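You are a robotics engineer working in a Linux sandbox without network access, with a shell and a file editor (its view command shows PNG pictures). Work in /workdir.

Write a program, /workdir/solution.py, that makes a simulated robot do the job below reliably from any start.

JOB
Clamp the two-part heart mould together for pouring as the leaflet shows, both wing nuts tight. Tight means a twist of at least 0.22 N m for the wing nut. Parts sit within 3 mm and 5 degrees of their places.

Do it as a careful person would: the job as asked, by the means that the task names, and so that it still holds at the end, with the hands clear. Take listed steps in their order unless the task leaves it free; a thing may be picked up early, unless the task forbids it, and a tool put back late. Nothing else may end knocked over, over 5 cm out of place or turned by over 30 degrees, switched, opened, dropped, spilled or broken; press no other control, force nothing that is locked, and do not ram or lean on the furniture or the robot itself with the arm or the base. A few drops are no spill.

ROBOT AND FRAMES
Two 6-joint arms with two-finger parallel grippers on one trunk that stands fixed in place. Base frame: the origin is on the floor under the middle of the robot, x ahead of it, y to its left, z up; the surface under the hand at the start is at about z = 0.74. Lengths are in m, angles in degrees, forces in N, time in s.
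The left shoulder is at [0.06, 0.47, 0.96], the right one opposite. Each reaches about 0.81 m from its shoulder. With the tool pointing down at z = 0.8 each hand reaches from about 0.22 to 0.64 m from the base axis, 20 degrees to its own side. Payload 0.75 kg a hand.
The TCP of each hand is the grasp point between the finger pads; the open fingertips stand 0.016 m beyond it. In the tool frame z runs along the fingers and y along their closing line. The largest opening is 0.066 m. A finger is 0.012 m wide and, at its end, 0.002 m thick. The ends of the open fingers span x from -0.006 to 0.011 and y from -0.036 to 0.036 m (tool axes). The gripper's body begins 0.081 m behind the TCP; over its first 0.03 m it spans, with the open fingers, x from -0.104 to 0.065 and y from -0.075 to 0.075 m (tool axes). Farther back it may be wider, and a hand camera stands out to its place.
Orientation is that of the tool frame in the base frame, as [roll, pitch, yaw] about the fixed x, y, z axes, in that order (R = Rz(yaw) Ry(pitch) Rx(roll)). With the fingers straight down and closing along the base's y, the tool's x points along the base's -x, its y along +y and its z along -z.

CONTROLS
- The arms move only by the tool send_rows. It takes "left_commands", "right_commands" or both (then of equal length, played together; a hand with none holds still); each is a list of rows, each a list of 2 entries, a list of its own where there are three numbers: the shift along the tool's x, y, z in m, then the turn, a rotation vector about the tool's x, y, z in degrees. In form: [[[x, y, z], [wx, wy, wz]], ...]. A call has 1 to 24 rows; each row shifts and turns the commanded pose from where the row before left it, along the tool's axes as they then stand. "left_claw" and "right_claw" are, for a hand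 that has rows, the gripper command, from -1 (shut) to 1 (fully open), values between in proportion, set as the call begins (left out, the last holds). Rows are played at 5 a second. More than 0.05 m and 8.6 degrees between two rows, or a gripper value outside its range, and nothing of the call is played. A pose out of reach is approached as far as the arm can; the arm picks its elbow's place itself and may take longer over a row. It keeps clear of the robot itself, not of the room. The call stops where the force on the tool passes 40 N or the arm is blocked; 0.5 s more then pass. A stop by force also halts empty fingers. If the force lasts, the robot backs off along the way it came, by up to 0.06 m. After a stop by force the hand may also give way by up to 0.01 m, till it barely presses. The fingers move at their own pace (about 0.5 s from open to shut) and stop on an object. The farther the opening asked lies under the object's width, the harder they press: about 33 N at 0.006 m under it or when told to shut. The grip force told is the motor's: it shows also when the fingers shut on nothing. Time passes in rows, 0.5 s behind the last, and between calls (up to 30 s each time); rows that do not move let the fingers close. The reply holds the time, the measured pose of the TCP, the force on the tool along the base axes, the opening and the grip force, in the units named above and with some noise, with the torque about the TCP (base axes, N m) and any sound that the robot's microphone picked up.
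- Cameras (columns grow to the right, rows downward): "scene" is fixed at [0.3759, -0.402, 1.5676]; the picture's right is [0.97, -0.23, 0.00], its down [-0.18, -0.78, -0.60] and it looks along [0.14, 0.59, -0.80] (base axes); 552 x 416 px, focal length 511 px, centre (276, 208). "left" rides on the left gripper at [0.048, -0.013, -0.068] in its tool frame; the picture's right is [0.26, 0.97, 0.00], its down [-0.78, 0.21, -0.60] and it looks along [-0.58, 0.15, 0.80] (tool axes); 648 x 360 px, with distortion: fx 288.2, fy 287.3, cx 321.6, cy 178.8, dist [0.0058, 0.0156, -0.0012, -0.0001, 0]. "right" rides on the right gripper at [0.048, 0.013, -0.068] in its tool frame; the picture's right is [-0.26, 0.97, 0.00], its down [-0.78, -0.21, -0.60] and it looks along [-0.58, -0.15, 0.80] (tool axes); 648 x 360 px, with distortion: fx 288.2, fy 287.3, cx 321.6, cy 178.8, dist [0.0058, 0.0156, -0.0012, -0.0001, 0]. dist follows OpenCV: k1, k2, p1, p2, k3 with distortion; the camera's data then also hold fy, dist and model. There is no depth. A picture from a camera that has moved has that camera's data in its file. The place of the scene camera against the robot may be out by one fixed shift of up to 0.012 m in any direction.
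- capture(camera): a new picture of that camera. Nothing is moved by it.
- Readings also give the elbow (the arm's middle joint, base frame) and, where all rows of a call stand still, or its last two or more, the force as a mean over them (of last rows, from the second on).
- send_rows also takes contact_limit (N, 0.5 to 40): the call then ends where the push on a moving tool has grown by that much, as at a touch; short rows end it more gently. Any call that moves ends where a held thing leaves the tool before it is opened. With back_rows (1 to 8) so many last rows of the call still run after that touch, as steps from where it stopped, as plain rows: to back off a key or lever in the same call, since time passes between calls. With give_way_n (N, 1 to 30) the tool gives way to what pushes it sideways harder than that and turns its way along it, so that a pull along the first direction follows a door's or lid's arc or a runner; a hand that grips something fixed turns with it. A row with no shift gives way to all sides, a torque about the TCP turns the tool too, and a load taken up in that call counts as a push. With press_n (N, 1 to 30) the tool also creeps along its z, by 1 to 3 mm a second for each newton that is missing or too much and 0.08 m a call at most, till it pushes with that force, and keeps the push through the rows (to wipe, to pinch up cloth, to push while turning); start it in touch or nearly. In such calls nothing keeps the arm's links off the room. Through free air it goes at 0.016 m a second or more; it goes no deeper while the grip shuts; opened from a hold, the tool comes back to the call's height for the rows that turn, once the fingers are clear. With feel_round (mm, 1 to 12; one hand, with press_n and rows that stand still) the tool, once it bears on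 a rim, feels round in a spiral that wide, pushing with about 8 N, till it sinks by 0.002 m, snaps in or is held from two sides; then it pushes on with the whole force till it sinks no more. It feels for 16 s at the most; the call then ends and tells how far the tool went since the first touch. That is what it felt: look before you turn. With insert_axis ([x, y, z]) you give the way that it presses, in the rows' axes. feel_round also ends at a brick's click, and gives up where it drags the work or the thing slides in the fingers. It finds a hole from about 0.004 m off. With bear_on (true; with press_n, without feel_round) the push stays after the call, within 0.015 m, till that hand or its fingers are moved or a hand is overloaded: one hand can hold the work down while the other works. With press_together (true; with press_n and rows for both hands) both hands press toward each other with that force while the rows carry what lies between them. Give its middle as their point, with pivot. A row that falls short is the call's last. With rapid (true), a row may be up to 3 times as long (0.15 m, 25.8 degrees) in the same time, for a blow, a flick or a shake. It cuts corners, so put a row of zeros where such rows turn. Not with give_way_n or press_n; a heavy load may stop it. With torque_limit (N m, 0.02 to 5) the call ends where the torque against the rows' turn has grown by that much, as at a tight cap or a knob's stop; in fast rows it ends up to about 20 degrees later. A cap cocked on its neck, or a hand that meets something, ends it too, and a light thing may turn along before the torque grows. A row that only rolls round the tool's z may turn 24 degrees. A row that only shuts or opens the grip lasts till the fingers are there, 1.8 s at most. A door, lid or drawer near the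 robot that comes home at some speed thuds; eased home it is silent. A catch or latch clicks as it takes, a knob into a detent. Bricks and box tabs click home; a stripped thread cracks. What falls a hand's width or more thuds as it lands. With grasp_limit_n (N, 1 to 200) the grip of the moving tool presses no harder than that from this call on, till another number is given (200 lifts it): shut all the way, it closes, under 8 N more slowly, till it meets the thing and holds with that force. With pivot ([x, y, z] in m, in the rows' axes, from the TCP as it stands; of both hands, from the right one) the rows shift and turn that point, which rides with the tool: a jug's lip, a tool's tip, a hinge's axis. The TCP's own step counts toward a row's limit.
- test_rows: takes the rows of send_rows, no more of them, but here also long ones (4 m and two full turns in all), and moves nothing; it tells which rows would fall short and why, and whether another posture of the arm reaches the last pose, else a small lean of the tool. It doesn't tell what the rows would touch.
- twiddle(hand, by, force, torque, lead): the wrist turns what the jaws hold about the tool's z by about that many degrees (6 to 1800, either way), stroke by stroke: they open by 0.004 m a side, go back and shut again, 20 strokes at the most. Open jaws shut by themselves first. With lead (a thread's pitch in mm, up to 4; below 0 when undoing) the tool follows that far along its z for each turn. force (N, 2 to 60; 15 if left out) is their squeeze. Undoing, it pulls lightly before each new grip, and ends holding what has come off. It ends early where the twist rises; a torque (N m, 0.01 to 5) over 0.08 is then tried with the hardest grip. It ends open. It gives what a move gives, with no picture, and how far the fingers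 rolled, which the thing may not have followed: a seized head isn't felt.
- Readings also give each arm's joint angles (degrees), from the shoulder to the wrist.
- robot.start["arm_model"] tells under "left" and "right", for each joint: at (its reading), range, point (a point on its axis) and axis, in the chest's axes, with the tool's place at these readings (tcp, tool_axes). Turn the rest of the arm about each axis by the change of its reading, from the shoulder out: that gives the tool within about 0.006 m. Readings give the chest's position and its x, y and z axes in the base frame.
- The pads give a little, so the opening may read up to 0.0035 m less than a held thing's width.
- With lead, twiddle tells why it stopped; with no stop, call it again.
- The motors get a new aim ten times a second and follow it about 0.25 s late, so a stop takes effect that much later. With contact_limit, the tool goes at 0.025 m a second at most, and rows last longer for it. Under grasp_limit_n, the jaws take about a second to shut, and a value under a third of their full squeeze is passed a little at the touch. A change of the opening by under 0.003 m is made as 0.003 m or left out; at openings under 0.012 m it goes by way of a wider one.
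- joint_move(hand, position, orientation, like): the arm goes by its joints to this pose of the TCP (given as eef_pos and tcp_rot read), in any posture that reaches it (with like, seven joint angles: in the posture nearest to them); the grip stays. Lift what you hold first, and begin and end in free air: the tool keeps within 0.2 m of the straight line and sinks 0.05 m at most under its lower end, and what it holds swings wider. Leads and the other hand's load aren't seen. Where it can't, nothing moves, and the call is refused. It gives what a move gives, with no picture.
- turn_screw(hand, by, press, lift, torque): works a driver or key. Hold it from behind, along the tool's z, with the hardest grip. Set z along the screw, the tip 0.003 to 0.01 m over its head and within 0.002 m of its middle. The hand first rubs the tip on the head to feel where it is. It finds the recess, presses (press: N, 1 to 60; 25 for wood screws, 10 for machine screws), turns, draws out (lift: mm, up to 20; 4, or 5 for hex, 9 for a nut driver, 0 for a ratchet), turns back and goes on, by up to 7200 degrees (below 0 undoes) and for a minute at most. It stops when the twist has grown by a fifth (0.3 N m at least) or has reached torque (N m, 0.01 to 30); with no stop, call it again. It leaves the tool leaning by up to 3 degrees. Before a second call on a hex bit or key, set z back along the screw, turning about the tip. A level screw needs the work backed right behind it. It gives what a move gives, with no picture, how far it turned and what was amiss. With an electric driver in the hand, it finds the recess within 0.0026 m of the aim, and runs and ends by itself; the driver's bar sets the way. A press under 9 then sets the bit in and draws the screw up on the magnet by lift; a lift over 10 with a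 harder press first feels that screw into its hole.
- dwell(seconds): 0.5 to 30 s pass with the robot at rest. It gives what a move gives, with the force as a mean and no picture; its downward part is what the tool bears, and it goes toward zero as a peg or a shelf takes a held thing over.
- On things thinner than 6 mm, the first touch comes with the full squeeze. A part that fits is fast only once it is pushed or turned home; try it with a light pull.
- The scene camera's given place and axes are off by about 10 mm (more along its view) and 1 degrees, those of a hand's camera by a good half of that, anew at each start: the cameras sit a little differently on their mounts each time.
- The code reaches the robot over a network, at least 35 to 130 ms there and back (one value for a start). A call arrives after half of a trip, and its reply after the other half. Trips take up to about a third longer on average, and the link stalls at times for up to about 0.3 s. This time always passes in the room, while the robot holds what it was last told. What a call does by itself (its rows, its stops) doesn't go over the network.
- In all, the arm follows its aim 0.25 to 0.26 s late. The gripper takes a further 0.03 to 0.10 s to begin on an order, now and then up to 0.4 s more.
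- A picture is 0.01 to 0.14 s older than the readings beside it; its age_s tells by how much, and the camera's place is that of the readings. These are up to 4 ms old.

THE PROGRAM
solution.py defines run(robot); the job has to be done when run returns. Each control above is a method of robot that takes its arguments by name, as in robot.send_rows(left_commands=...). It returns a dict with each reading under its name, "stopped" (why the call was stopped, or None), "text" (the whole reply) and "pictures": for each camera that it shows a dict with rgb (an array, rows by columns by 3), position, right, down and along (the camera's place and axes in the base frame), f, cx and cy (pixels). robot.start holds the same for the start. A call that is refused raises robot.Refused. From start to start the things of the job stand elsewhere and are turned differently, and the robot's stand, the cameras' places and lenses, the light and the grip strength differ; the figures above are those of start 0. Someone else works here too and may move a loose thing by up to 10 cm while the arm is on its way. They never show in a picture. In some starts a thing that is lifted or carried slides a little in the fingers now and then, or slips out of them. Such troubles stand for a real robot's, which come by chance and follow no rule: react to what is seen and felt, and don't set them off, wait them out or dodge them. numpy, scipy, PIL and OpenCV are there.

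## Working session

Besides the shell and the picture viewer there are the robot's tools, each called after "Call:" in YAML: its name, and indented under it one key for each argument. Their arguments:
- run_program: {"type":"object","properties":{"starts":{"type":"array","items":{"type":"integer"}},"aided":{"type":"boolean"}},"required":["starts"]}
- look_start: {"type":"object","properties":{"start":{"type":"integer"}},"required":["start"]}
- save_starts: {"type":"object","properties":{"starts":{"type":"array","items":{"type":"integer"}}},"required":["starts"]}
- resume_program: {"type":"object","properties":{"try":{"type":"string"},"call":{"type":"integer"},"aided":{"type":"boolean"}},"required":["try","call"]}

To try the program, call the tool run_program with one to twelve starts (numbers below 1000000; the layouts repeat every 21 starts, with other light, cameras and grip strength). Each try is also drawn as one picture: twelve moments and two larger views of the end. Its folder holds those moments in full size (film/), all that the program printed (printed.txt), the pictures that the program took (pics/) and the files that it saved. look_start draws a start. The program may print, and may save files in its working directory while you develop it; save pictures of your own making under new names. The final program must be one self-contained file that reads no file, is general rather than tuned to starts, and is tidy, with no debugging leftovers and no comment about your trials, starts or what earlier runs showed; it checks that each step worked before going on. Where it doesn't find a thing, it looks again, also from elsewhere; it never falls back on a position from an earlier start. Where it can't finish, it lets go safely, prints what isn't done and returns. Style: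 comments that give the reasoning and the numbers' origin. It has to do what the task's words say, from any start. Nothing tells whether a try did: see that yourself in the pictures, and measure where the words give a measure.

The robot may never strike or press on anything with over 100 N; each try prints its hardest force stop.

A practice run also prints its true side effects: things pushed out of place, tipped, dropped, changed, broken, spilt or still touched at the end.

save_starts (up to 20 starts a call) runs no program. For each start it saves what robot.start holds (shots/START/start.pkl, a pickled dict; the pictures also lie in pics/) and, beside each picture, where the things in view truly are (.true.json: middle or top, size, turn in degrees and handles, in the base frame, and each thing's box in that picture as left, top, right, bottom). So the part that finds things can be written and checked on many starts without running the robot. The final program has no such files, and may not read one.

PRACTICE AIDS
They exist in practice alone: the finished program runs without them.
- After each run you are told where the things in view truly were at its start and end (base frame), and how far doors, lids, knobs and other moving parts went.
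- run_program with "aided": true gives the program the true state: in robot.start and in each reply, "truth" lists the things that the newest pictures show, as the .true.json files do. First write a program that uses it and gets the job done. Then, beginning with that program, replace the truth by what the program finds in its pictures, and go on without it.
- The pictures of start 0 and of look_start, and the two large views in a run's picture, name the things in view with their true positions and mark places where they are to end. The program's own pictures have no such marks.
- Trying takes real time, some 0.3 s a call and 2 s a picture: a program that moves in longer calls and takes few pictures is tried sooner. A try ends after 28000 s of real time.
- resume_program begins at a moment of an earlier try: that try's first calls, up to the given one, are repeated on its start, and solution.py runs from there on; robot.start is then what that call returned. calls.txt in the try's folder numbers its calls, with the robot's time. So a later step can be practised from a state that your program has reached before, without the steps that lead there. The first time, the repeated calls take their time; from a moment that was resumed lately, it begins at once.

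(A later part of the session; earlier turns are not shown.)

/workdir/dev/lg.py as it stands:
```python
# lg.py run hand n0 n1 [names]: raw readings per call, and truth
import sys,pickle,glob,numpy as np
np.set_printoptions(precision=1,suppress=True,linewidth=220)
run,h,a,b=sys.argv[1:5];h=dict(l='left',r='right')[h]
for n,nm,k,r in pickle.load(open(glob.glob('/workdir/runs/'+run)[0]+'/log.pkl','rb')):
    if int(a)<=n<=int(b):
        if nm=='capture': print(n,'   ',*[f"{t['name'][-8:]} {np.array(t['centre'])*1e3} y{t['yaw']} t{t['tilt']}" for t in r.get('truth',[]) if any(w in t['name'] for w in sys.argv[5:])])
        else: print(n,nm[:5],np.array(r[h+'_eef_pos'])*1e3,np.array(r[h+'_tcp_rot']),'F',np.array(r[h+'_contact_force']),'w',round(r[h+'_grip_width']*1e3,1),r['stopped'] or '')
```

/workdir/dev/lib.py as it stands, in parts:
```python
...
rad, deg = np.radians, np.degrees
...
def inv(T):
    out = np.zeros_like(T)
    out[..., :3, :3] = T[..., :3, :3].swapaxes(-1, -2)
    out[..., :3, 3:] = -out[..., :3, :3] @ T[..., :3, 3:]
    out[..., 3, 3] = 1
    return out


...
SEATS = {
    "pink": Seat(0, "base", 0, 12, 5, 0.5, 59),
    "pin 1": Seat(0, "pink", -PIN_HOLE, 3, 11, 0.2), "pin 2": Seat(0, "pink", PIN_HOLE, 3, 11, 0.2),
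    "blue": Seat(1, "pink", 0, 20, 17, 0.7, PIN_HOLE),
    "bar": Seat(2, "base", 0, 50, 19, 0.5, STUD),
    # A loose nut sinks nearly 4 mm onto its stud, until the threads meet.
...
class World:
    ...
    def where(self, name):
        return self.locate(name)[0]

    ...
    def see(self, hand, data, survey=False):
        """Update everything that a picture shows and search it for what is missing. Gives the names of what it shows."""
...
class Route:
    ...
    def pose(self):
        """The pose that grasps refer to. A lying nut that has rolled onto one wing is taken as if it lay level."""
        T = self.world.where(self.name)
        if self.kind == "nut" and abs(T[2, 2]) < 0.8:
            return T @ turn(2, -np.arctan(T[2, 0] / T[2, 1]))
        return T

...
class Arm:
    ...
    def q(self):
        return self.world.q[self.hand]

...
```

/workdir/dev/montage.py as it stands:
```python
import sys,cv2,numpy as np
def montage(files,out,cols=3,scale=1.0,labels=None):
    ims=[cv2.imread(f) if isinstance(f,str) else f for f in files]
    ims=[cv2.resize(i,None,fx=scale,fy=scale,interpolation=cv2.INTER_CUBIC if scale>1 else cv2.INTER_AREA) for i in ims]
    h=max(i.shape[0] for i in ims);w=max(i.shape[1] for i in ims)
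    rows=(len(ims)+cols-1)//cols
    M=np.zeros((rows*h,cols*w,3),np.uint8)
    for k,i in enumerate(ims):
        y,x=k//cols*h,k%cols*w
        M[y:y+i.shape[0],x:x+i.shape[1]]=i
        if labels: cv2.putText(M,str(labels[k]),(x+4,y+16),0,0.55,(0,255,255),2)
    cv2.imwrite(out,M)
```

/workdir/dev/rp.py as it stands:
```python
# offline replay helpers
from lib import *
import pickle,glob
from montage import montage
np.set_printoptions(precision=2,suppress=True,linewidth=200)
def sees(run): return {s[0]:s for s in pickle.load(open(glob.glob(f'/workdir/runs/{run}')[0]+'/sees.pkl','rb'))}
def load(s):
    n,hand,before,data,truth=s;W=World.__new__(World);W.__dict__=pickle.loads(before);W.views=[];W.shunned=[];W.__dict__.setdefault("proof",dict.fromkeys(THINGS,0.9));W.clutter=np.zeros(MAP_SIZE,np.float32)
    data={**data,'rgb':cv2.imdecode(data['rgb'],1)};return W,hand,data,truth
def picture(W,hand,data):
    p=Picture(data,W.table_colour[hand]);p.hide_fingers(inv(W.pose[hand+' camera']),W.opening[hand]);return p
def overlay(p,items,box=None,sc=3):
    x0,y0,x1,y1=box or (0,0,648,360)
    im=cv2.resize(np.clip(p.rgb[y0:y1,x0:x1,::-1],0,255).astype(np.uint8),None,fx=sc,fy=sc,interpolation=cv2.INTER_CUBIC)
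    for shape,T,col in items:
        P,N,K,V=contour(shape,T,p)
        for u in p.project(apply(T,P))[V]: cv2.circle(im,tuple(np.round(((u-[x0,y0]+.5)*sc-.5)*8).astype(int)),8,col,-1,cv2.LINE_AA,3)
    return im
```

View /workdir/view/a.png

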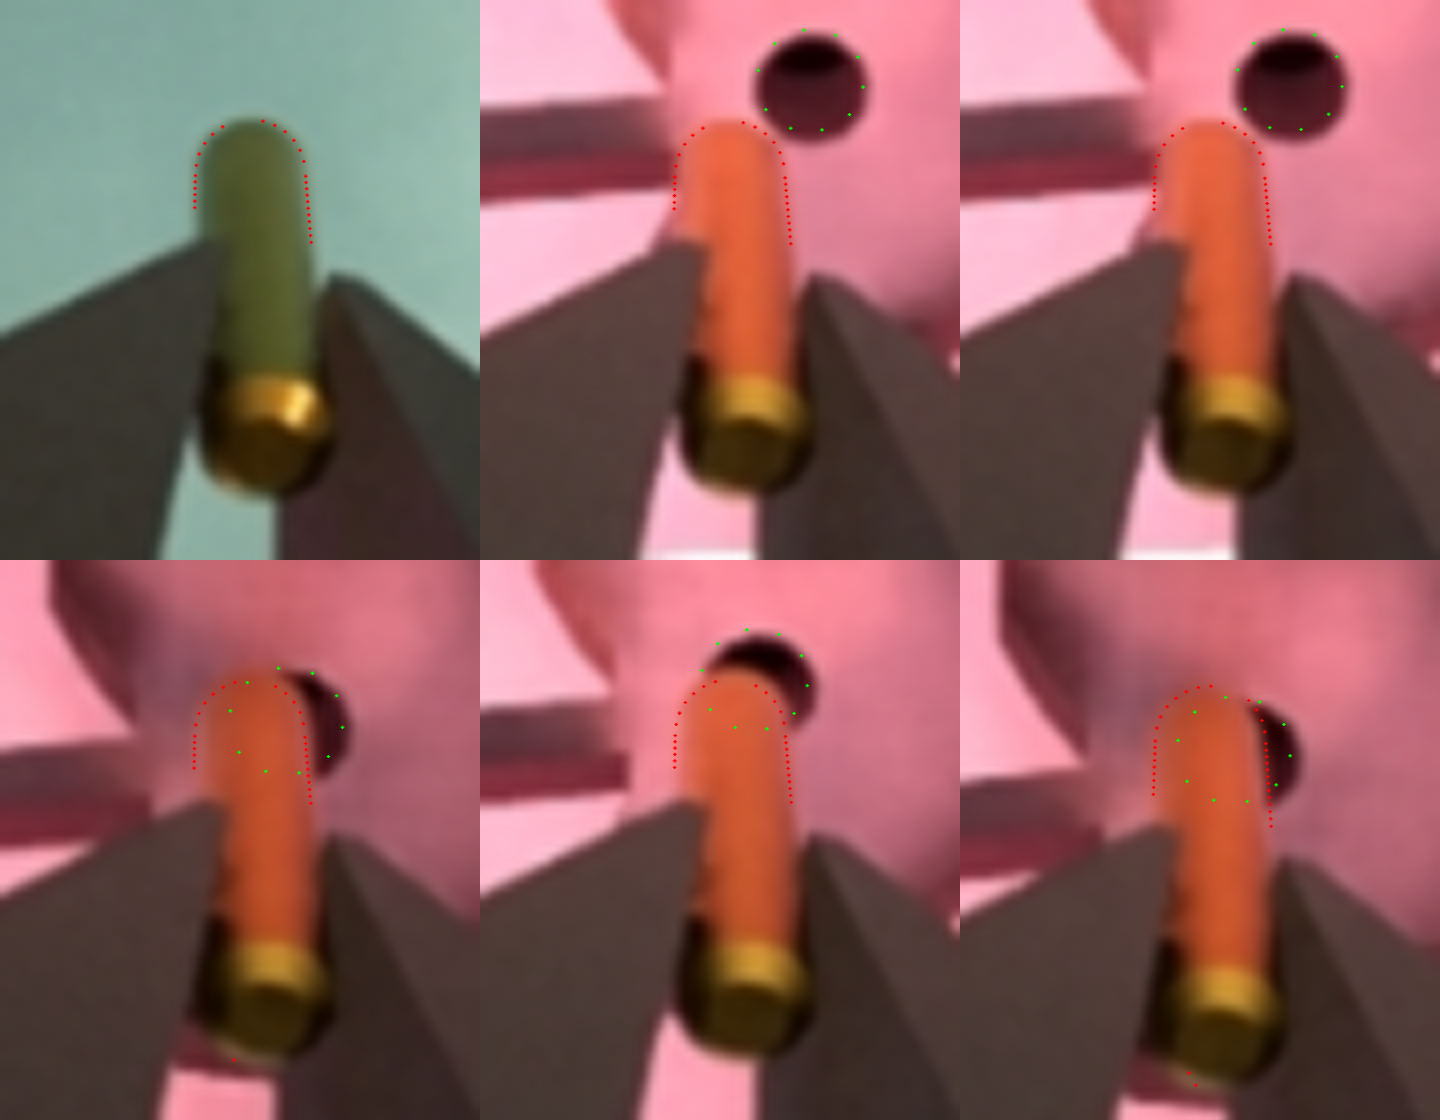

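```bash
cd /workdir/dev; export OMP_NUM_THREADS=1; cat > pn.py <<'E'
# pn.py run name n0 n1: tip on its host before / after each picture
from rp import *
import sys
run,name,a,b=sys.argv[1:5];S=sees(run);seat=SEATS[name]
for n in S:
    if not int(a)<=n<=int(b): continue
    W,h,d,t=load(S[n])
    if W.parent.get(name)!=h: continue
    f=lambda:((inv(W.where(seat.host)@seat.pose)@W.where(name))[:3,3]*1e3).round(1)
    x=f();W.see(h,d);s=W.picture.sightings
    print(n,h[0],x,'->',f(),'hand',(W.pose[name][:3,3]*1e3).round(1),(W.pose[name][:2,2]*57).round(1),'q',deg(W.q[h]).round(2),*[f'{m}:{s[m].support:.2f}/{s[m].surprise:.0f}' for m in (name,seat.host) if m in s])
E
python3 pn.py 037_start126 "pin 1" 170 280; python3 lg.py 037_start126 l 171 192 pin
```

```text
170 l [-50.7 120.4  25.6] -> [-51.5 120.5  25.5] hand [ 2.   0.2 39.2] [ 3.7 -0.3] q [ -51.65   40.93   74.75   -3.45   61.87 -144.02] pin 1:0.97/1 pink:0.00/0
173 l [ 5.1  1.4 21.9] -> [ 4.7  0.5 21.7] hand [ 1.9  0.1 39. ] [ 3.8 -0.2] q [-40.97  49.79  58.43   2.96  70.87 150.96] pin 1:0.85/0 pink:0.43/6
175 l [ 4.8  0.5 22. ] -> [ 4.7  0.4 22. ] hand [ 1.9  0.1 39. ] [ 3.9 -0.2] q [-40.96  49.74  58.48   2.95  70.86 150.97] pin 1:0.85/0 pink:0.42/6
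186 l [ 2.1  0.4 10.7] -> [ 2.   0.1 10.7] hand [ 2.   0.1 39. ] [ 3.8 -0.2] q [-40.8   49.76  60.78   2.16  67.09 151.39] pin 1:0.55/0 pink:0.47/4
191 l [ 1.5 -0.8 20.2] -> [ 1.5 -1.  20. ] hand [ 2.   0.1 39. ] [ 3.8 -0.2] q [-40.71  49.02  60.31   2.    68.04 151.63] pin 1:0.72/1 pink:0.44/7
205 l [ 1.8 -0.1 10.9] -> [ 1.2 -1.  10.4] hand [ 3.   0.3 39.4] [ 2.6 -0.5] q [-40.7   49.99  60.27   1.89  67.47 151.95] pin 1:0.59/1 pink:0.48/5
210 l [ 1.7  0.1 19.8] -> [ 1.7  0.1 19.1] hand [ 2.7  0.3 40. ] [ 2.6 -0.4] q [-40.89  50.07  58.2    2.26  70.57 151.71] pin 1:0.78/1 pink:0.46/7
219 l [ 1.8  0.8 10. ] -> [ 1.8  0.6 10. ] hand [ 2.7  0.3 40. ] [ 2.6 -0.4] q [-40.83  50.76  58.7    2.01  69.43 151.51] pin 1:0.43/0 pink:0.47/4
224 l [ 0.6 -1.2 20.6] -> [ 0.6 -1.1 19.9] hand [ 2.4  0.3 40.5] [ 2.8 -0.4] q [-40.66  49.98  58.11   1.67  70.32 151.84] pin 1:0.74/1 pink:0.43/6
234 l [2.  0.2 9.5] -> [2.  0.1 9.4] hand [ 2.4  0.3 40.5] [ 2.8 -0.4] q [-40.74  50.61  59.     1.93  69.03 151.81] pin 1:0.46/0 pink:0.40/5
241 l [ 2.8 -0.  34.1] -> [ 3.3  1.5 33.2] hand [ 0.5  0.3 41.3] [ 7.3 -0.6] q [-40.86  48.68  57.83   2.4   72.15 151.68] pin 1:0.85/0 pink:0.41/6
244 l [ 1.7  0.3 18.7] -> [ 2.1 -0.2 18.3] hand [ 0.5  0.3 41.4] [ 7.2 -0.6] q [-41.72  46.43  65.43   4.76  62.72 149.76] pin 1:0.74/0 pink:0.67/6
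255 l [ 1.8 -0.3  8.1] -> [ 1.9 -0.6  8. ] hand [ 0.5  0.3 41.4] [ 7.2 -0.6] q [-41.63  47.93  64.56   4.52  62.69 149.78] pin 1:0.42/0 pink:0.61/2
260 l [ 1.4 -0.1 19.3] -> [ 1.4 -0.3 19.1] hand [ 0.4  0.3 41.5] [ 7.2 -0.6] q [-41.79  46.67  64.73   4.78  63.4  149.65] pin 1:0.71/0 pink:0.66/2
272 l [1.6 0.1 7.4] -> [ 0.3 -4.1  8.1] hand [ 4.8  0.2 41.4] [ 1.6 -0.4] q [-41.79  47.78  64.98   4.82  62.26 149.24] pin 1:0.66/1 pink:0.67/0
277 l [ 2.2 -0.7 20. ] -> [ 3.4  3.9 19.6] hand [-0.1  0.5 41.6] [14.3 -0.9] q [-40.8   50.89  56.1    1.88  73.09 151.52] pin 1:0.56/2 pink:0.49/2
171 joint [486.5 110.6 814.2] [-177.9   -2.1  -12.9] F [ 12.9 -11.4  -3.3] w 4.8 
172 dwell [486.4 110.6 814.4] [-177.9   -2.1  -12.9] F [ 12.1 -11.4  -3.9] w 4.8 
173     uld half [487. 135. 762.] y93.0 t0 core pin [490. 108. 794.] y-4.0 t3 core pin [ 541. -140.  765.] y-107.0 t0
174 dwell [486.5 110.7 814.7] [-177.9   -2.1  -12.9] F [11.7 -9.  -3.8] w 4.8 
175     uld half [487. 135. 762.] y93.0 t0 core pin [490. 108. 794.] y-4.0 t3 core pin [ 541. -140.  765.] y-107.0 t0
176 joint [485.3 108.7 809.3] [-179.3   -3.1  -13.4] F [ 11.9 -10.3  -2.9] w 4.8 
177 joint [487.3 107.9 806.9] [-179.1   -3.4  -13.3] F [-8.7  8.8  1.5] w 4.8 
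178 joint [487.6 108.2 805.7] [-179.1   -3.5  -13.2] F [ 3.8 -3.1  1.3] w 4.8 
179 joint [486.3 109.2 806.2] [-178.9   -3.   -13. ] F [-7.1  6.9  0.9] w 4.8 
180 joint [486.7 108.9 803.9] [-179.1   -3.4  -13. ] F [ 1.  -1.8  5.3] w 4.8 
181 joint [487.1 108.6 803.7] [-179.2   -3.5  -13. ] F [ 2.1 -2.1  7.6] w 4.8 
182 joint [486.9 108.9 803.7] [-179.1   -3.4  -13. ] F [ 1.1 -0.7  6.2] w 4.8 
183 joint [486.3 109.2 803.7] [-179.3   -3.1  -13. ] F [-5.8  4.8  5.5] w 4.8 
184 joint [486.3 109.2 803.7] [-179.3   -3.1  -13. ] F [-8.2  6.5  5.3] w 4.8 
185 dwell [486.3 109.2 803.7] [-179.3   -3.   -13. ] F [-7.7  6.4  6.5] w 4.8 
186     uld half [487. 135. 762.] y93.0 t0 core pin [490. 106. 783.] y-4.0 t0 core pin [ 541. -140.  765.] y-107.0 t0
187 joint [486.1 110.2 805.5] [-179.1   -2.9  -13. ] F [ 1.8 -1.4 -5.3] w 4.8 
188 joint [485.  112.1 816.5] [-178.9   -2.6  -13.1] F [ 3.7 -3.4 -4.2] w 4.8 
189 joint [487.4 109.3 812.8] [-179.5   -3.1  -13. ] F [-9.9  7.3  2.3] w 4.8 
190 dwell [487.6 109.1 812.6] [-179.5   -3.2  -13. ] F [-8.1  6.5  1.9] w 4.8 
191     uld half [487. 135. 762.] y93.0 t0 core pin [491. 106. 792.] y-4.0 t0 core pin [ 541. -140.  765.] y-107.0 t0
192 joint [488.7 107.8 811.3] [-179.4   -3.7  -13. ] F [-2.6  2.7  2.2] w 4.8 
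```

```bash
cd /workdir/dev; wc -l src/*.py
```

```text
   129 src/a_geom.py
   116 src/b_models.py
   243 src/c_vision.py
   467 src/d_world.py
   291 src/e_plan.py
   245 src/f_arm.py
   457 src/g_job.py
  1948 total
```

```bash
cd /workdir/dev; cat src/g_job.py
```

```text
# ---------------------------------------------------------------- the job

ASTRIDE, CLEAR = 0.022, 0.052  # openings that pass round a nut's hub, and round its wings
IDLE = 43  # degrees that the fingers turn, from astride the wings, until their edges meet them
# The last joint trails its command by 7 degrees for each N m, which measures a twist better than the torque reading.
SNUG, TIGHT = 1.5, 3.0  # about 0.2 and 0.4 N m
# Fewest and most wriggles at a seat. Bar and funnel can stick a little short of it, too little to feel,
# but a funnel that is dragged far wedges itself in, and a pin swings round in the fingers.
WRIGGLES = dict(bar=(6, 14), funnel=(3, 5), pin=(0, 2))
# The leaflet's order: (what is done, the part, how far it is turned if it's a nut). The first nut waits just
# over the bar and both are made snug before either is tightened, so that the bar stays level.
STEPS = [("lay the pink half in the fence", "pink", {}), ("set the first pin", "pin 1", {}), ("set the second pin", "pin 2", {}),
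         ("lay the blue half on", "blue", {}), ("lay the bar on", "bar", {}),
         ("run the first nut down", "nut 1", dict(gap=0.6 * MM)), ("run the second nut down", "nut 2", dict(lag=SNUG)),
         ("tighten the first nut", "nut 1", dict(lag=TIGHT)), ("tighten the second nut", "nut 2", dict(lag=TIGHT)),
         ("set the funnel in", "funnel", {})]
SIDE = dict(left=1, right=-1)
# x, y, z, yaw and pitch of the left hand for pictures of its half of the table. The right hand mirrors them.
SURVEY = [(0.26, 0.27, 1.0, -60, -10), (0.46, 0.26, 1.0, -60, -10), (0.36, 0.14, 1.0, 15, -10)]


class Unfinished(Exception):
    """The job can't be finished."""


class Job:
    def __init__(self, robot):
        self.world = World({h: shoulder_of(robot.start, h) for h in HANDS}, {h: mount_of(robot.start, h) for h in HANDS})
        self.arms = {hand: Arm(robot, self.world, hand) for hand in HANDS}
        self.parked, self.todo, self.route, self.surveyed = set(), list(STEPS), None, False

    # ------------------------------------------------------------ looking

    def park(self, hand):
        if hand not in self.parked:
            self.arms[hand].travel(pointing_down(0.27, 0.43 * SIDE[hand], 1.02, 0))
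            self.parked.add(hand)

    def use(self, hand):
        """One hand works at a time, while the other waits out of its way."""
        self.park(HANDS[hand == "left"])
        self.parked.discard(hand)
        return self.arms[hand]

    def viewpoint(self, place, distance, hands=HANDS, turned=0):
        """A hand and its pose for a picture of a place. `turned` picks another side to look from."""
        world, options = self.world, []
        relief, (yaw, slant) = Relief(world), rad(grid(np.arange(0, 360, 15), np.arange(18, 56, 9))).T
        for hand in hands:
            cameras = shift(*place) @ turn(2, yaw) @ turn(0, np.pi + slant) @ shift(z=-distance)
            tools = cameras @ inv(world.pose[hand + " camera"])
            cost = strain(world, hand, tools) + (lean(tools) / 40) ** 2 + ((deg(slant) - 25) / 20) ** 2
            cost += 2 * (turned > 0) * np.cos(yaw - 2.1 * turned) + 5 * (world.held(hand) is not None)
            cost[relief.gap_in_passing(tools, WIDEST, np.zeros((0, 3))) < 0.02] = np.inf
            options.append((cost.min(), hand, tools[cost.argmin()]))
        cost, hand, tool = min(options, key=lambda option: option[0])
        return (hand, tool) if np.isfinite(cost) else None

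    def look_from(self, hand, tool, survey=False):
        arm = self.use(hand)
        arm.travel(tool)
        if not self.world.held(hand):
            arm.grip(WIDEST)
        return arm.look(survey)

    def survey(self, needed):
        """Look the table over until these things are found: where one was last, from high up, then from close by.

        The first survey finds all parts and takes all the high views, to map what else stands about.
        """
        world = self.world

        def missing():
            return [name for name in (needed if self.surveyed else THINGS[:-1]) if not world.knows(name)]

        if self.surveyed and not missing():
            return
        views = [self.viewpoint([*T[:2, 3], TABLE + 0.02], 0.26) for name, T in world.last.items() if name not in world.pose]
        views += [(hand, pointing_down(x, y * SIDE[hand], z, yaw * SIDE[hand], pitch))
                  for hand in HANDS[::-1] for x, y, z, yaw, pitch in SURVEY]
        closer = (self.viewpoint([x, y, TABLE], 0.24, turned=turned)
                  for turned in (0, 1) for y in (-0.1, -0.28, 0.08, 0.26, -0.42, 0.42) for x in (0.62, 0.46, 0.3))
        for k, view in enumerate(itertools.chain(views, closer)):
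            if k == len(views) + 18:
                world.doubted.clear()
            if not missing() and (self.surveyed or k >= len(views)):
                break
            if view:
                with contextlib.suppress(Refusal):
                    self.look_from(*view, survey=True)
            if k == len(views) - 1:
                world.chart()
        world.chart()
        if missing():
            raise Unfinished("can't find " + ", ".join(missing()))
        self.surveyed = True

    def confirm(self, name):
        """Look at a thing from up to three sides. Where none shows it, it counts as lost."""
        place = apply(self.world.where(name), shape_of(name).middle[None])[0]
        for turned in range(3):
            view = self.viewpoint(place, 0.15 + shape_of(name).radius, turned=turned)
            if view and name in self.look_from(*view):
                return
            if not self.world.knows(name):
                break
        self.world.doubt(name)
        raise Trouble(f"{name} is not where it was")

    # ------------------------------------------------------------ picking and placing

    def place_of(self, name):
        return self.world.where(SEATS[name].host) @ SEATS[name].pose

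    def placed(self, name):
        """Within 2.5 mm and 3 degrees of its place, which leaves a margin to the 3 mm and 5 degrees allowed."""
        if not self.world.knows(name) or self.world.parent[name] != SEATS[name].host:
            return False
        off = inv(SEATS[name].pose) @ self.world.pose[name]
        askew = off[2, 2] if kind_of(name) in ROUND + ("nut",) else min(off[2, 2], abs(off[0, 0]))
        if name in NUTS:  # the thread will right a loose nut, and take it lower
            return np.linalg.norm(off[:2, 3]) < 0.002 and -0.009 < off[2, 3] < 0.0025 and askew > np.cos(rad(9))
        return np.linalg.norm(off[:2, 3]) < 0.0025 and -0.0035 < off[2, 3] < 0.0015 and askew > np.cos(rad(3))

    def approach(self, arm, route):
        """Bring the hand to 30 mm from its grasp, with two looks on the way. Gives the grasp's pose by those."""
        name = route.name
        planned = goal = route.pose() @ route.grasp
        arm.grip(route.opening)
        for back in (0.075, 0.03):
            arm.travel(goal @ shift(z=-back))
            if name not in arm.look():
                self.world.shunned.append((arm.hand, arm.q))
                raise Trouble(f"{name} does not show")
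            goal = route.pose() @ route.grasp
            if np.linalg.norm(difference(goal, planned) * [1, 1, 1, 0.08, 0.08, 0.08]) > 0.018:
                raise Trouble(f"{name} has moved")
        return goal

    def drag(self, arm, route):
        goal = self.approach(arm, route)
        arm.advance(raised(goal, 0.007), PADS, DOWN, 0.012, 0.003)
        arm.align(goal, PADS, DOWN, 0.0015)
        arm.advance(raised(goal, -0.005), PADS, DOWN, 0.004, nudges=0)
        start = raised(goal, arm.miss(goal, PADS)[2] - 0.003)  # the soft joints turn these 3 mm into some 3 N
        for share in np.linspace(0.2, 1, 5):
            arm.goto(arm.joints(shift(*route.pull * share) @ start))
            note("  drag", arm.miss(shift(*route.pull * share) @ goal, PADS)[:3] / MM, arm.reply[arm.hand + "_contact_force"])  #D
        arm.withdraw(-DOWN, [0.008, 0.04])
        self.world.put(route.name, None, route.end, 4 * SHOVED)
        arm.grip(WIDEST)
        arm.look()
        self.confirm(route.name)

    def take(self, arm, route):
        world, name = self.world, route.name
        world.pose[name] = world.pose[name] @ inv(route.pose()) @ route.best_turn(route.pose(), route.grasp)[0]
        goal = self.approach(arm, route)
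        way, small = goal[:3, 2], route.kind in ("pin", "nut", "funnel")
        arm.advance(goal @ shift(z=-0.016), PADS, way, 0.02, 0.003)
        arm.align(goal, PADS, way, 0.0012 if small else 0.002)
        arm.advance(goal, PADS, way, 0.006)
        arm.align(goal, PADS, way, 0.0009 if small else 0.002)
        arm.grip(0)
        low, high = route.grip.width
        note("width", arm.width)  #D
        route.origin = world.where(name)
        if low < arm.width < high:
            world.clamp(name, arm.hand)
        elif route.rough and 0.008 < arm.width < WIDEST - 0.001:
            world.attach(name, arm.hand)
            world.loosen(name, ASKEW)
        else:
            world.loosen(name, SHOVED)
            world.shunned.append((arm.hand, arm.q))
            self.let_go(arm, route.opening)
            raise Trouble(f"missed {name}")
        route.width = arm.width
        arm.withdraw(-DOWN, [0.003, 0.016, 0.04] if route.kind == "pin" else [0.004, 0.035])

    def let_go(self, arm, opening):
        arm.grip(opening)
        arm.withdraw(-arm.tool[:3, 2], [0.004, 0.025, 0.06])

    def inspect(self, arm, route):
        """A picture tells how the part sits in the fingers now, and where its place is."""
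        shifted = abs(arm.width - route.width) > 0.0025
        if shifted:
            route.width, route.rough = arm.width, True
            self.world.loosen(route.name, 4 * ASKEW)
        arm.look()
        if shifted:
            raise Trouble(f"{route.name} has shifted in the fingers")

    def set_down(self, arm, route, pose, rest):
        """Leave a part on the table, for a better grip or for the other hand."""
        world, name = self.world, route.name
        arm.travel(raised(pose @ inv(world.pose[name]), 0.035))
        self.inspect(arm, route)
        goal, point = pose @ inv(world.pose[name]), world.pose[name][:3, 3]
        arm.advance(raised(goal, 0.008), point, DOWN, 0.015, 0.003)
        arm.advance(goal, point, DOWN, 0.004, 0.0005)
        world.put(name, None, shift(*np.r_[arm.miss(goal, point)[:2], 0]) @ rest, SHOVED / 4)
        self.let_go(arm, route.opening)
        if name not in arm.look() and world.knows(name):  # it has come to rest in another way
            world.forget(name)

    def insert(self, arm, route, pose):
        world, name, seat = self.world, route.name, SEATS[route.name]
        turned = seat.pose @ inv(self.place_of(name)) @ pose
        underside = np.outer([-1, 1], [seat.length, 0, 0])
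        # The funnel has to pass the bar's hole and then the blue half's, which may lie 2 mm apart.
        aside = middle = (world.where("blue") - world.where("bar"))[:2, 3] / 3 if name == "funnel" else np.zeros(2)

        def target():
            if not world.knows(seat.host):
                raise Trouble(f"{seat.host} is not where it was")
            return shift(*aside) @ world.where(seat.host) @ turned @ inv(world.pose[name]), world.pose[name][:3, 3]

        arm.travel(raised(target()[0], max(seat.entry, STUD_TOP * MM + TABLE - pose[2, 3] if seat.length else 0) + 0.025))
        self.inspect(arm, route)
        for attempt in range(4):
            if attempt and route.kind not in ("pin", "nut"):  # the others hide their places, so they are tried to each side
                aside = middle + turn(2, 2.1 * attempt + route.tries)[:2, 0] * (0.002 if seat.length else 0.001)
            goal, point = target()
            arm.advance(raised(goal, seat.entry + 0.009), point, DOWN, 0.02, 0.003)
            self.inspect(arm, route)
            goal, point = target()
            arm.advance(raised(goal, seat.entry + 0.003), point, DOWN, 0.004, 0.0015)
            arm.align(goal, point, DOWN, 0.0007, seat.length)
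            left = arm.settle(goal, point, seat.length, min(0.65 * seat.entry, 0.0033), *WRIGGLES.get(route.kind, (0, 14)))
            if name in NUTS and abs(arm.width - route.width) > 0.0025:  # its stud has twisted it round, and holds it now
                break
            # A long part that lands on one end turns in the fingers, so the tool's height alone may deceive.
            self.inspect(arm, route)
            goal, point = target()
            proud = apply(inv(self.place_of(name)) @ world.where(name), underside)[:, 2].max()
            note("left", round(left / MM, 1), "proud", round(proud / MM, 1))  #D
            if proud < min(0.82 * seat.entry, 0.0042):  # a seated part reads 0 to 3 mm high while the arm presses on it
                break
            arm.withdraw(-DOWN, [0.003, seat.entry + 0.016 - arm.miss(goal, point)[2]])
        else:
            raise Trouble(f"{name} does not go in")
        # Counting a nut's turns tells its height better than pictures do, so they aren't let change it.
        unsure = spread([seat.play, seat.play, dict(bar=1.5, funnel=2, nut=0).get(route.kind, 0.2)], [0.4, 0.4, 12 if name in NUTS else 0.5])
        world.put(name, seat.host, turned if name in NUTS else seat.pose, unsure)
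        self.let_go(arm, route.opening)
        if name not in arm.look() or name == "funnel":  # its height only shows from a second side
            self.confirm(name)
        note("placed?", name, self.placed(name), untwist(inv(seat.pose) @ world.pose[name]) / [MM, MM, MM, *rad([1, 1, 1])])  #D

    def pick(self, name):
        self.route = route = Route(self.world, name, self.place_of(name))
        note("route", name, route.hand, round(route.cost, 1), route.rough, (route.grasp[:3, 3] / MM).round(), lean(route.grasp).round())  #D
        if not np.isfinite(route.cost):
            self.world.doubt(name)
            raise Trouble(f"{name} is out of reach")
        arm = self.use(route.hand)
        if SEATS[name].length and route.direct:
            # A slab in the hand hides its place, so the empty hand looks at it first, from the posture it will have there.
            arm.travel(raised(route.best_turn(route.goals, route.grasp)[0] @ route.grasp, 0.085))
            arm.look()
        if route.pull is None:
            self.take(arm, route)
            self.inspect(arm, route)
        else:
            self.drag(arm, route)

    def carrying(self):
        return self.route is not None and self.world.held(self.route.hand) is not None

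    def put(self, aside=False):
        """Take the part in the hand to its seat, or a step on the way there. After two failures it gets a new grip."""
        route, arm = self.route, self.use(self.route.hand)
        if route.tries and self.world.knows(SEATS[route.name].host):
            route.lead_to(self.place_of(route.name))
        route.tries += 1
        pose, rest = route.destination(aside or route.tries > 2)
        note("destination", pose[:3, 3].round(3), rest is None)  #D
        if rest is None:
            self.insert(arm, route, pose)
        else:
            self.set_down(arm, route, pose, rest)

    # ------------------------------------------------------------ turning the nuts

    def station(self, name):
        """The hand that turns a nut, and its pose on the base with the last joint at zero.

        That joint's axis runs through the middle of the wings, and the fingertips stay 6.5 mm over
        the bar, or more where the hand has to lean for the reach.
        """
        world, options = self.world, []
        side, slant = rad(grid(np.arange(0, 360, 15), np.arange(0, 21, 2))).T
        tools = self.place_of(name) @ shift(z=10 * MM) @ turn(2, side) @ turn(1, np.pi - slant) @ shift(z=-(6 + 7 * np.sin(slant)) * MM)
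        for hand in HANDS:
            unrolled = tools @ turn(2, -world.joints_for(hand, tools)[0][:, 5])
            cost = strain(world, hand, unrolled) + (deg(slant) / 8) ** 2 + 0.5 * (hand in self.parked)
            options.append((cost.min(), hand, inv(world.where("base")) @ unrolled[cost.argmin()]))
        cost, hand, station = min(options, key=lambda option: option[0])
        note("station", name, hand, round(cost, 1), lean(station).round())  #D
        if not np.isfinite(cost):
            raise Unfinished(f"{name} can't be reached on its stud")
        return hand, station

    def screw(self, name, gap=-np.inf, lag=SNUG):
        """Run a nut down until it is `gap` over the bar or resists with that `lag` of the last joint.

        The fingers don't grip it, as the hand can't keep to its axis: astride the hub, they push
        the wings round with their edges, half a turn at a stroke.
        """
        world, (hand, station) = self.world, self.station(name)
        arm, unseen = self.use(hand), 0

        def astride():
            wings = (inv(station) @ world.pose[name])[:2, 0]
            start = (deg(np.arctan2(wings[1], wings[0])) + 165) % 180 - 165
            return start, world.where("base") @ station @ turn(2, rad(start))

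        arm.grip(CLEAR)
        arm.travel(astride()[1] @ shift(z=-0.04))
        if name not in arm.look() or not self.placed(name):
            raise Trouble(f"{name} is not on its stud")
        goal = astride()[1]
        arm.advance(goal, np.zeros(3), goal[:3, 2], 0.012, 0.002)
        # While the hand rolls, the other joints creep to the middle of their friction bands.
        trim = rad([0, 0.12, 0.1, 0, 0, 0])
        for _ in range(28):
            start, goal = astride()
            q = arm.joints(goal)
            command = q + arm.band(q)[0] + trim
            arm.aim(command)
            trim[:5] = np.clip(trim + 0.3 * (q - arm.q), -rad(0.6), rad(0.6))[:5]
            unseen = 0 if name in arm.look() else unseen + 1
            if unseen > 3 or not self.placed(name):
                raise Trouble(f"{name} is not on its stud")
            height = world.pose[name][2, 3] - BAR_TOP
            way = min((height - gap) / PITCH * 360, 180, 165 - IDLE - start)
            note("stroke", round(start), "gap", round(height / MM, 2), arm.miss(goal, np.zeros(3))[:3] / MM)  #D
            if way < 40:
                break
            resists = self.stroke(arm, command, start + IDLE, start + IDLE + way, lag, height < 0.0015)
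            turned = max(deg(arm.q[5]) - start - IDLE, 0)
            world.pose[name] = raised(world.pose[name], -PITCH * turned / 360) @ turn(2, -rad(turned))
            world.loosen(name, SPUN / 16)
            if not np.allclose(arm.command[:5], command[:5]) or resists:  # a stop has cleared the command
                arm.aim(np.r_[command[:5], arm.q[5] - rad(10)])
            if resists and height < 0.003:
                break
            if resists:
                raise Trouble(f"{name} binds on its way down")
            arm.grip(CLEAR)
        else:
            raise Trouble(f"{name} does not go down")
        self.let_go(arm, CLEAR)

    def stroke(self, arm, command, touch, end, lag, slowly):
        """One push of the wings, between two angles of the last joint. Gives whether they came to resist with that lag."""
        # A stop acts 0.25 s late and the twist grows by 0.014 N m a degree, so a nut near its seat is turned slowly.
        ends = [touch - 15, *np.arange(touch + 85, end, 100), end] if slowly else [end]
        for k, angle in enumerate(ends):
            ran = arm.roll(angle - deg(arm.command[5]), ASTRIDE, 5 if k else 23, torque_limit=0.2)
            note("  rolled", ran, deg(arm.q[5]).round(1), deg(arm.command[5] - arm.q[5]).round(1), arm.width, arm.reply[arm.hand + "_ft_torque"])  #D
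            if not ran:
                break
        if ran or "left the tool" in arm.reply["stopped"]:  # that stop comes from a wing sliding off a finger
            return False
        angle, trails = deg(arm.q[5]), [0]
        for _ in range(50):
            if angle > 164 or np.less(trails, 1.1).sum() > 4:
                break
            if arm.aim(np.r_[command[:5], rad(angle + 5)]):
                angle += 5
                trails.append(angle - deg(arm.q[5]))
                note("  step", round(angle), round(trails[-1], 1), arm.width, arm.reply[arm.hand + "_ft_torque"])  #D
            # The nut sticks and slips, so the last two steps count together.
            if np.mean(trails[-2:]) > lag or trails[-1] > 1.5 * lag:
                return True
        return False

    # ------------------------------------------------------------ the steps

    def due(self, name):
        """The part to work on for a step: an earlier one that has come out, if nothing covers it yet."""
        top = max([seat.layer for other, seat in SEATS.items() if self.placed(other)], default=0)
        return next(other for other, seat in SEATS.items() if other == name or seat.layer >= top and not self.placed(other))

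    def recover(self, name):
        """Get the working hand clear, and find out where the part and the mould are now."""
        for hand in set(HANDS) - self.parked:
            arm = self.arms[hand]
            if self.world.held(hand):
                arm.withdraw(-DOWN, [0.004, 0.03])
            else:  # the fingers may still pinch what has slipped out of them
                self.let_go(arm, max(arm.width, 0.024))
        for thing in (name, self.world.stack()[-1]):
            if self.world.knows(thing) and not self.carrying():
                self.confirm(thing)

    def step(self, name, **turning):
        """Fit a part, and turn it if it's a nut. After any trouble, look again and go on from what shows."""
        part, shaken = name, False
        for _ in range(18):
            try:
                if shaken:
                    self.recover(part)
                self.survey(["base"])
                part = self.world.watched = self.due(name)
                self.survey([SEATS[part].host, part])
                if self.placed(part) and not self.carrying():
                    return turning and self.screw(name, **turning)
                if not self.carrying():
                    self.pick(part)
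                if self.carrying():
                    self.put(aside=self.route.name != part)
                shaken = False
            except Trouble as trouble:
                note("TROUBLE", trouble)  #D
                shaken = True
        raise Unfinished(f"{name} can't be fitted")

    def assemble(self):
        while self.todo:
            label, name, turning = self.todo[0]
            checkpoint(self, label)  #D
            self.step(name, **turning)
            del self.todo[0]

    def leave(self):
        """Set down what a hand still holds, and take both hands clear of the work."""
        for attempt in range(6):
            try:
                if self.carrying() and attempt < 3:
                    self.put(aside=True)
                elif self.carrying():  # no free spot is within reach, so it goes straight down onto what is there
                    arm, name = self.arms[self.route.hand], self.route.name
                    arm.advance(raised(arm.tool, TABLE - arm.tool[2, 3]), PADS, DOWN, 0.004, nudges=0)
                    self.world.forget(name)
                    self.let_go(arm, WIDEST)
                for hand in HANDS:
                    self.park(hand)
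                return
            except Trouble as trouble:
                print(f"While clearing the hands: {trouble}.")


def run(robot):
    job = Job(robot)
    try:
        job.assemble()
        print("The mould is clamped, both nuts are tight and the funnel is in.")
    except Unfinished as reason:
        print(f"Stopped: {reason}. Not done: {', '.join(label for label, *_ in job.todo)}.")
    finally:
        job.leave()
```

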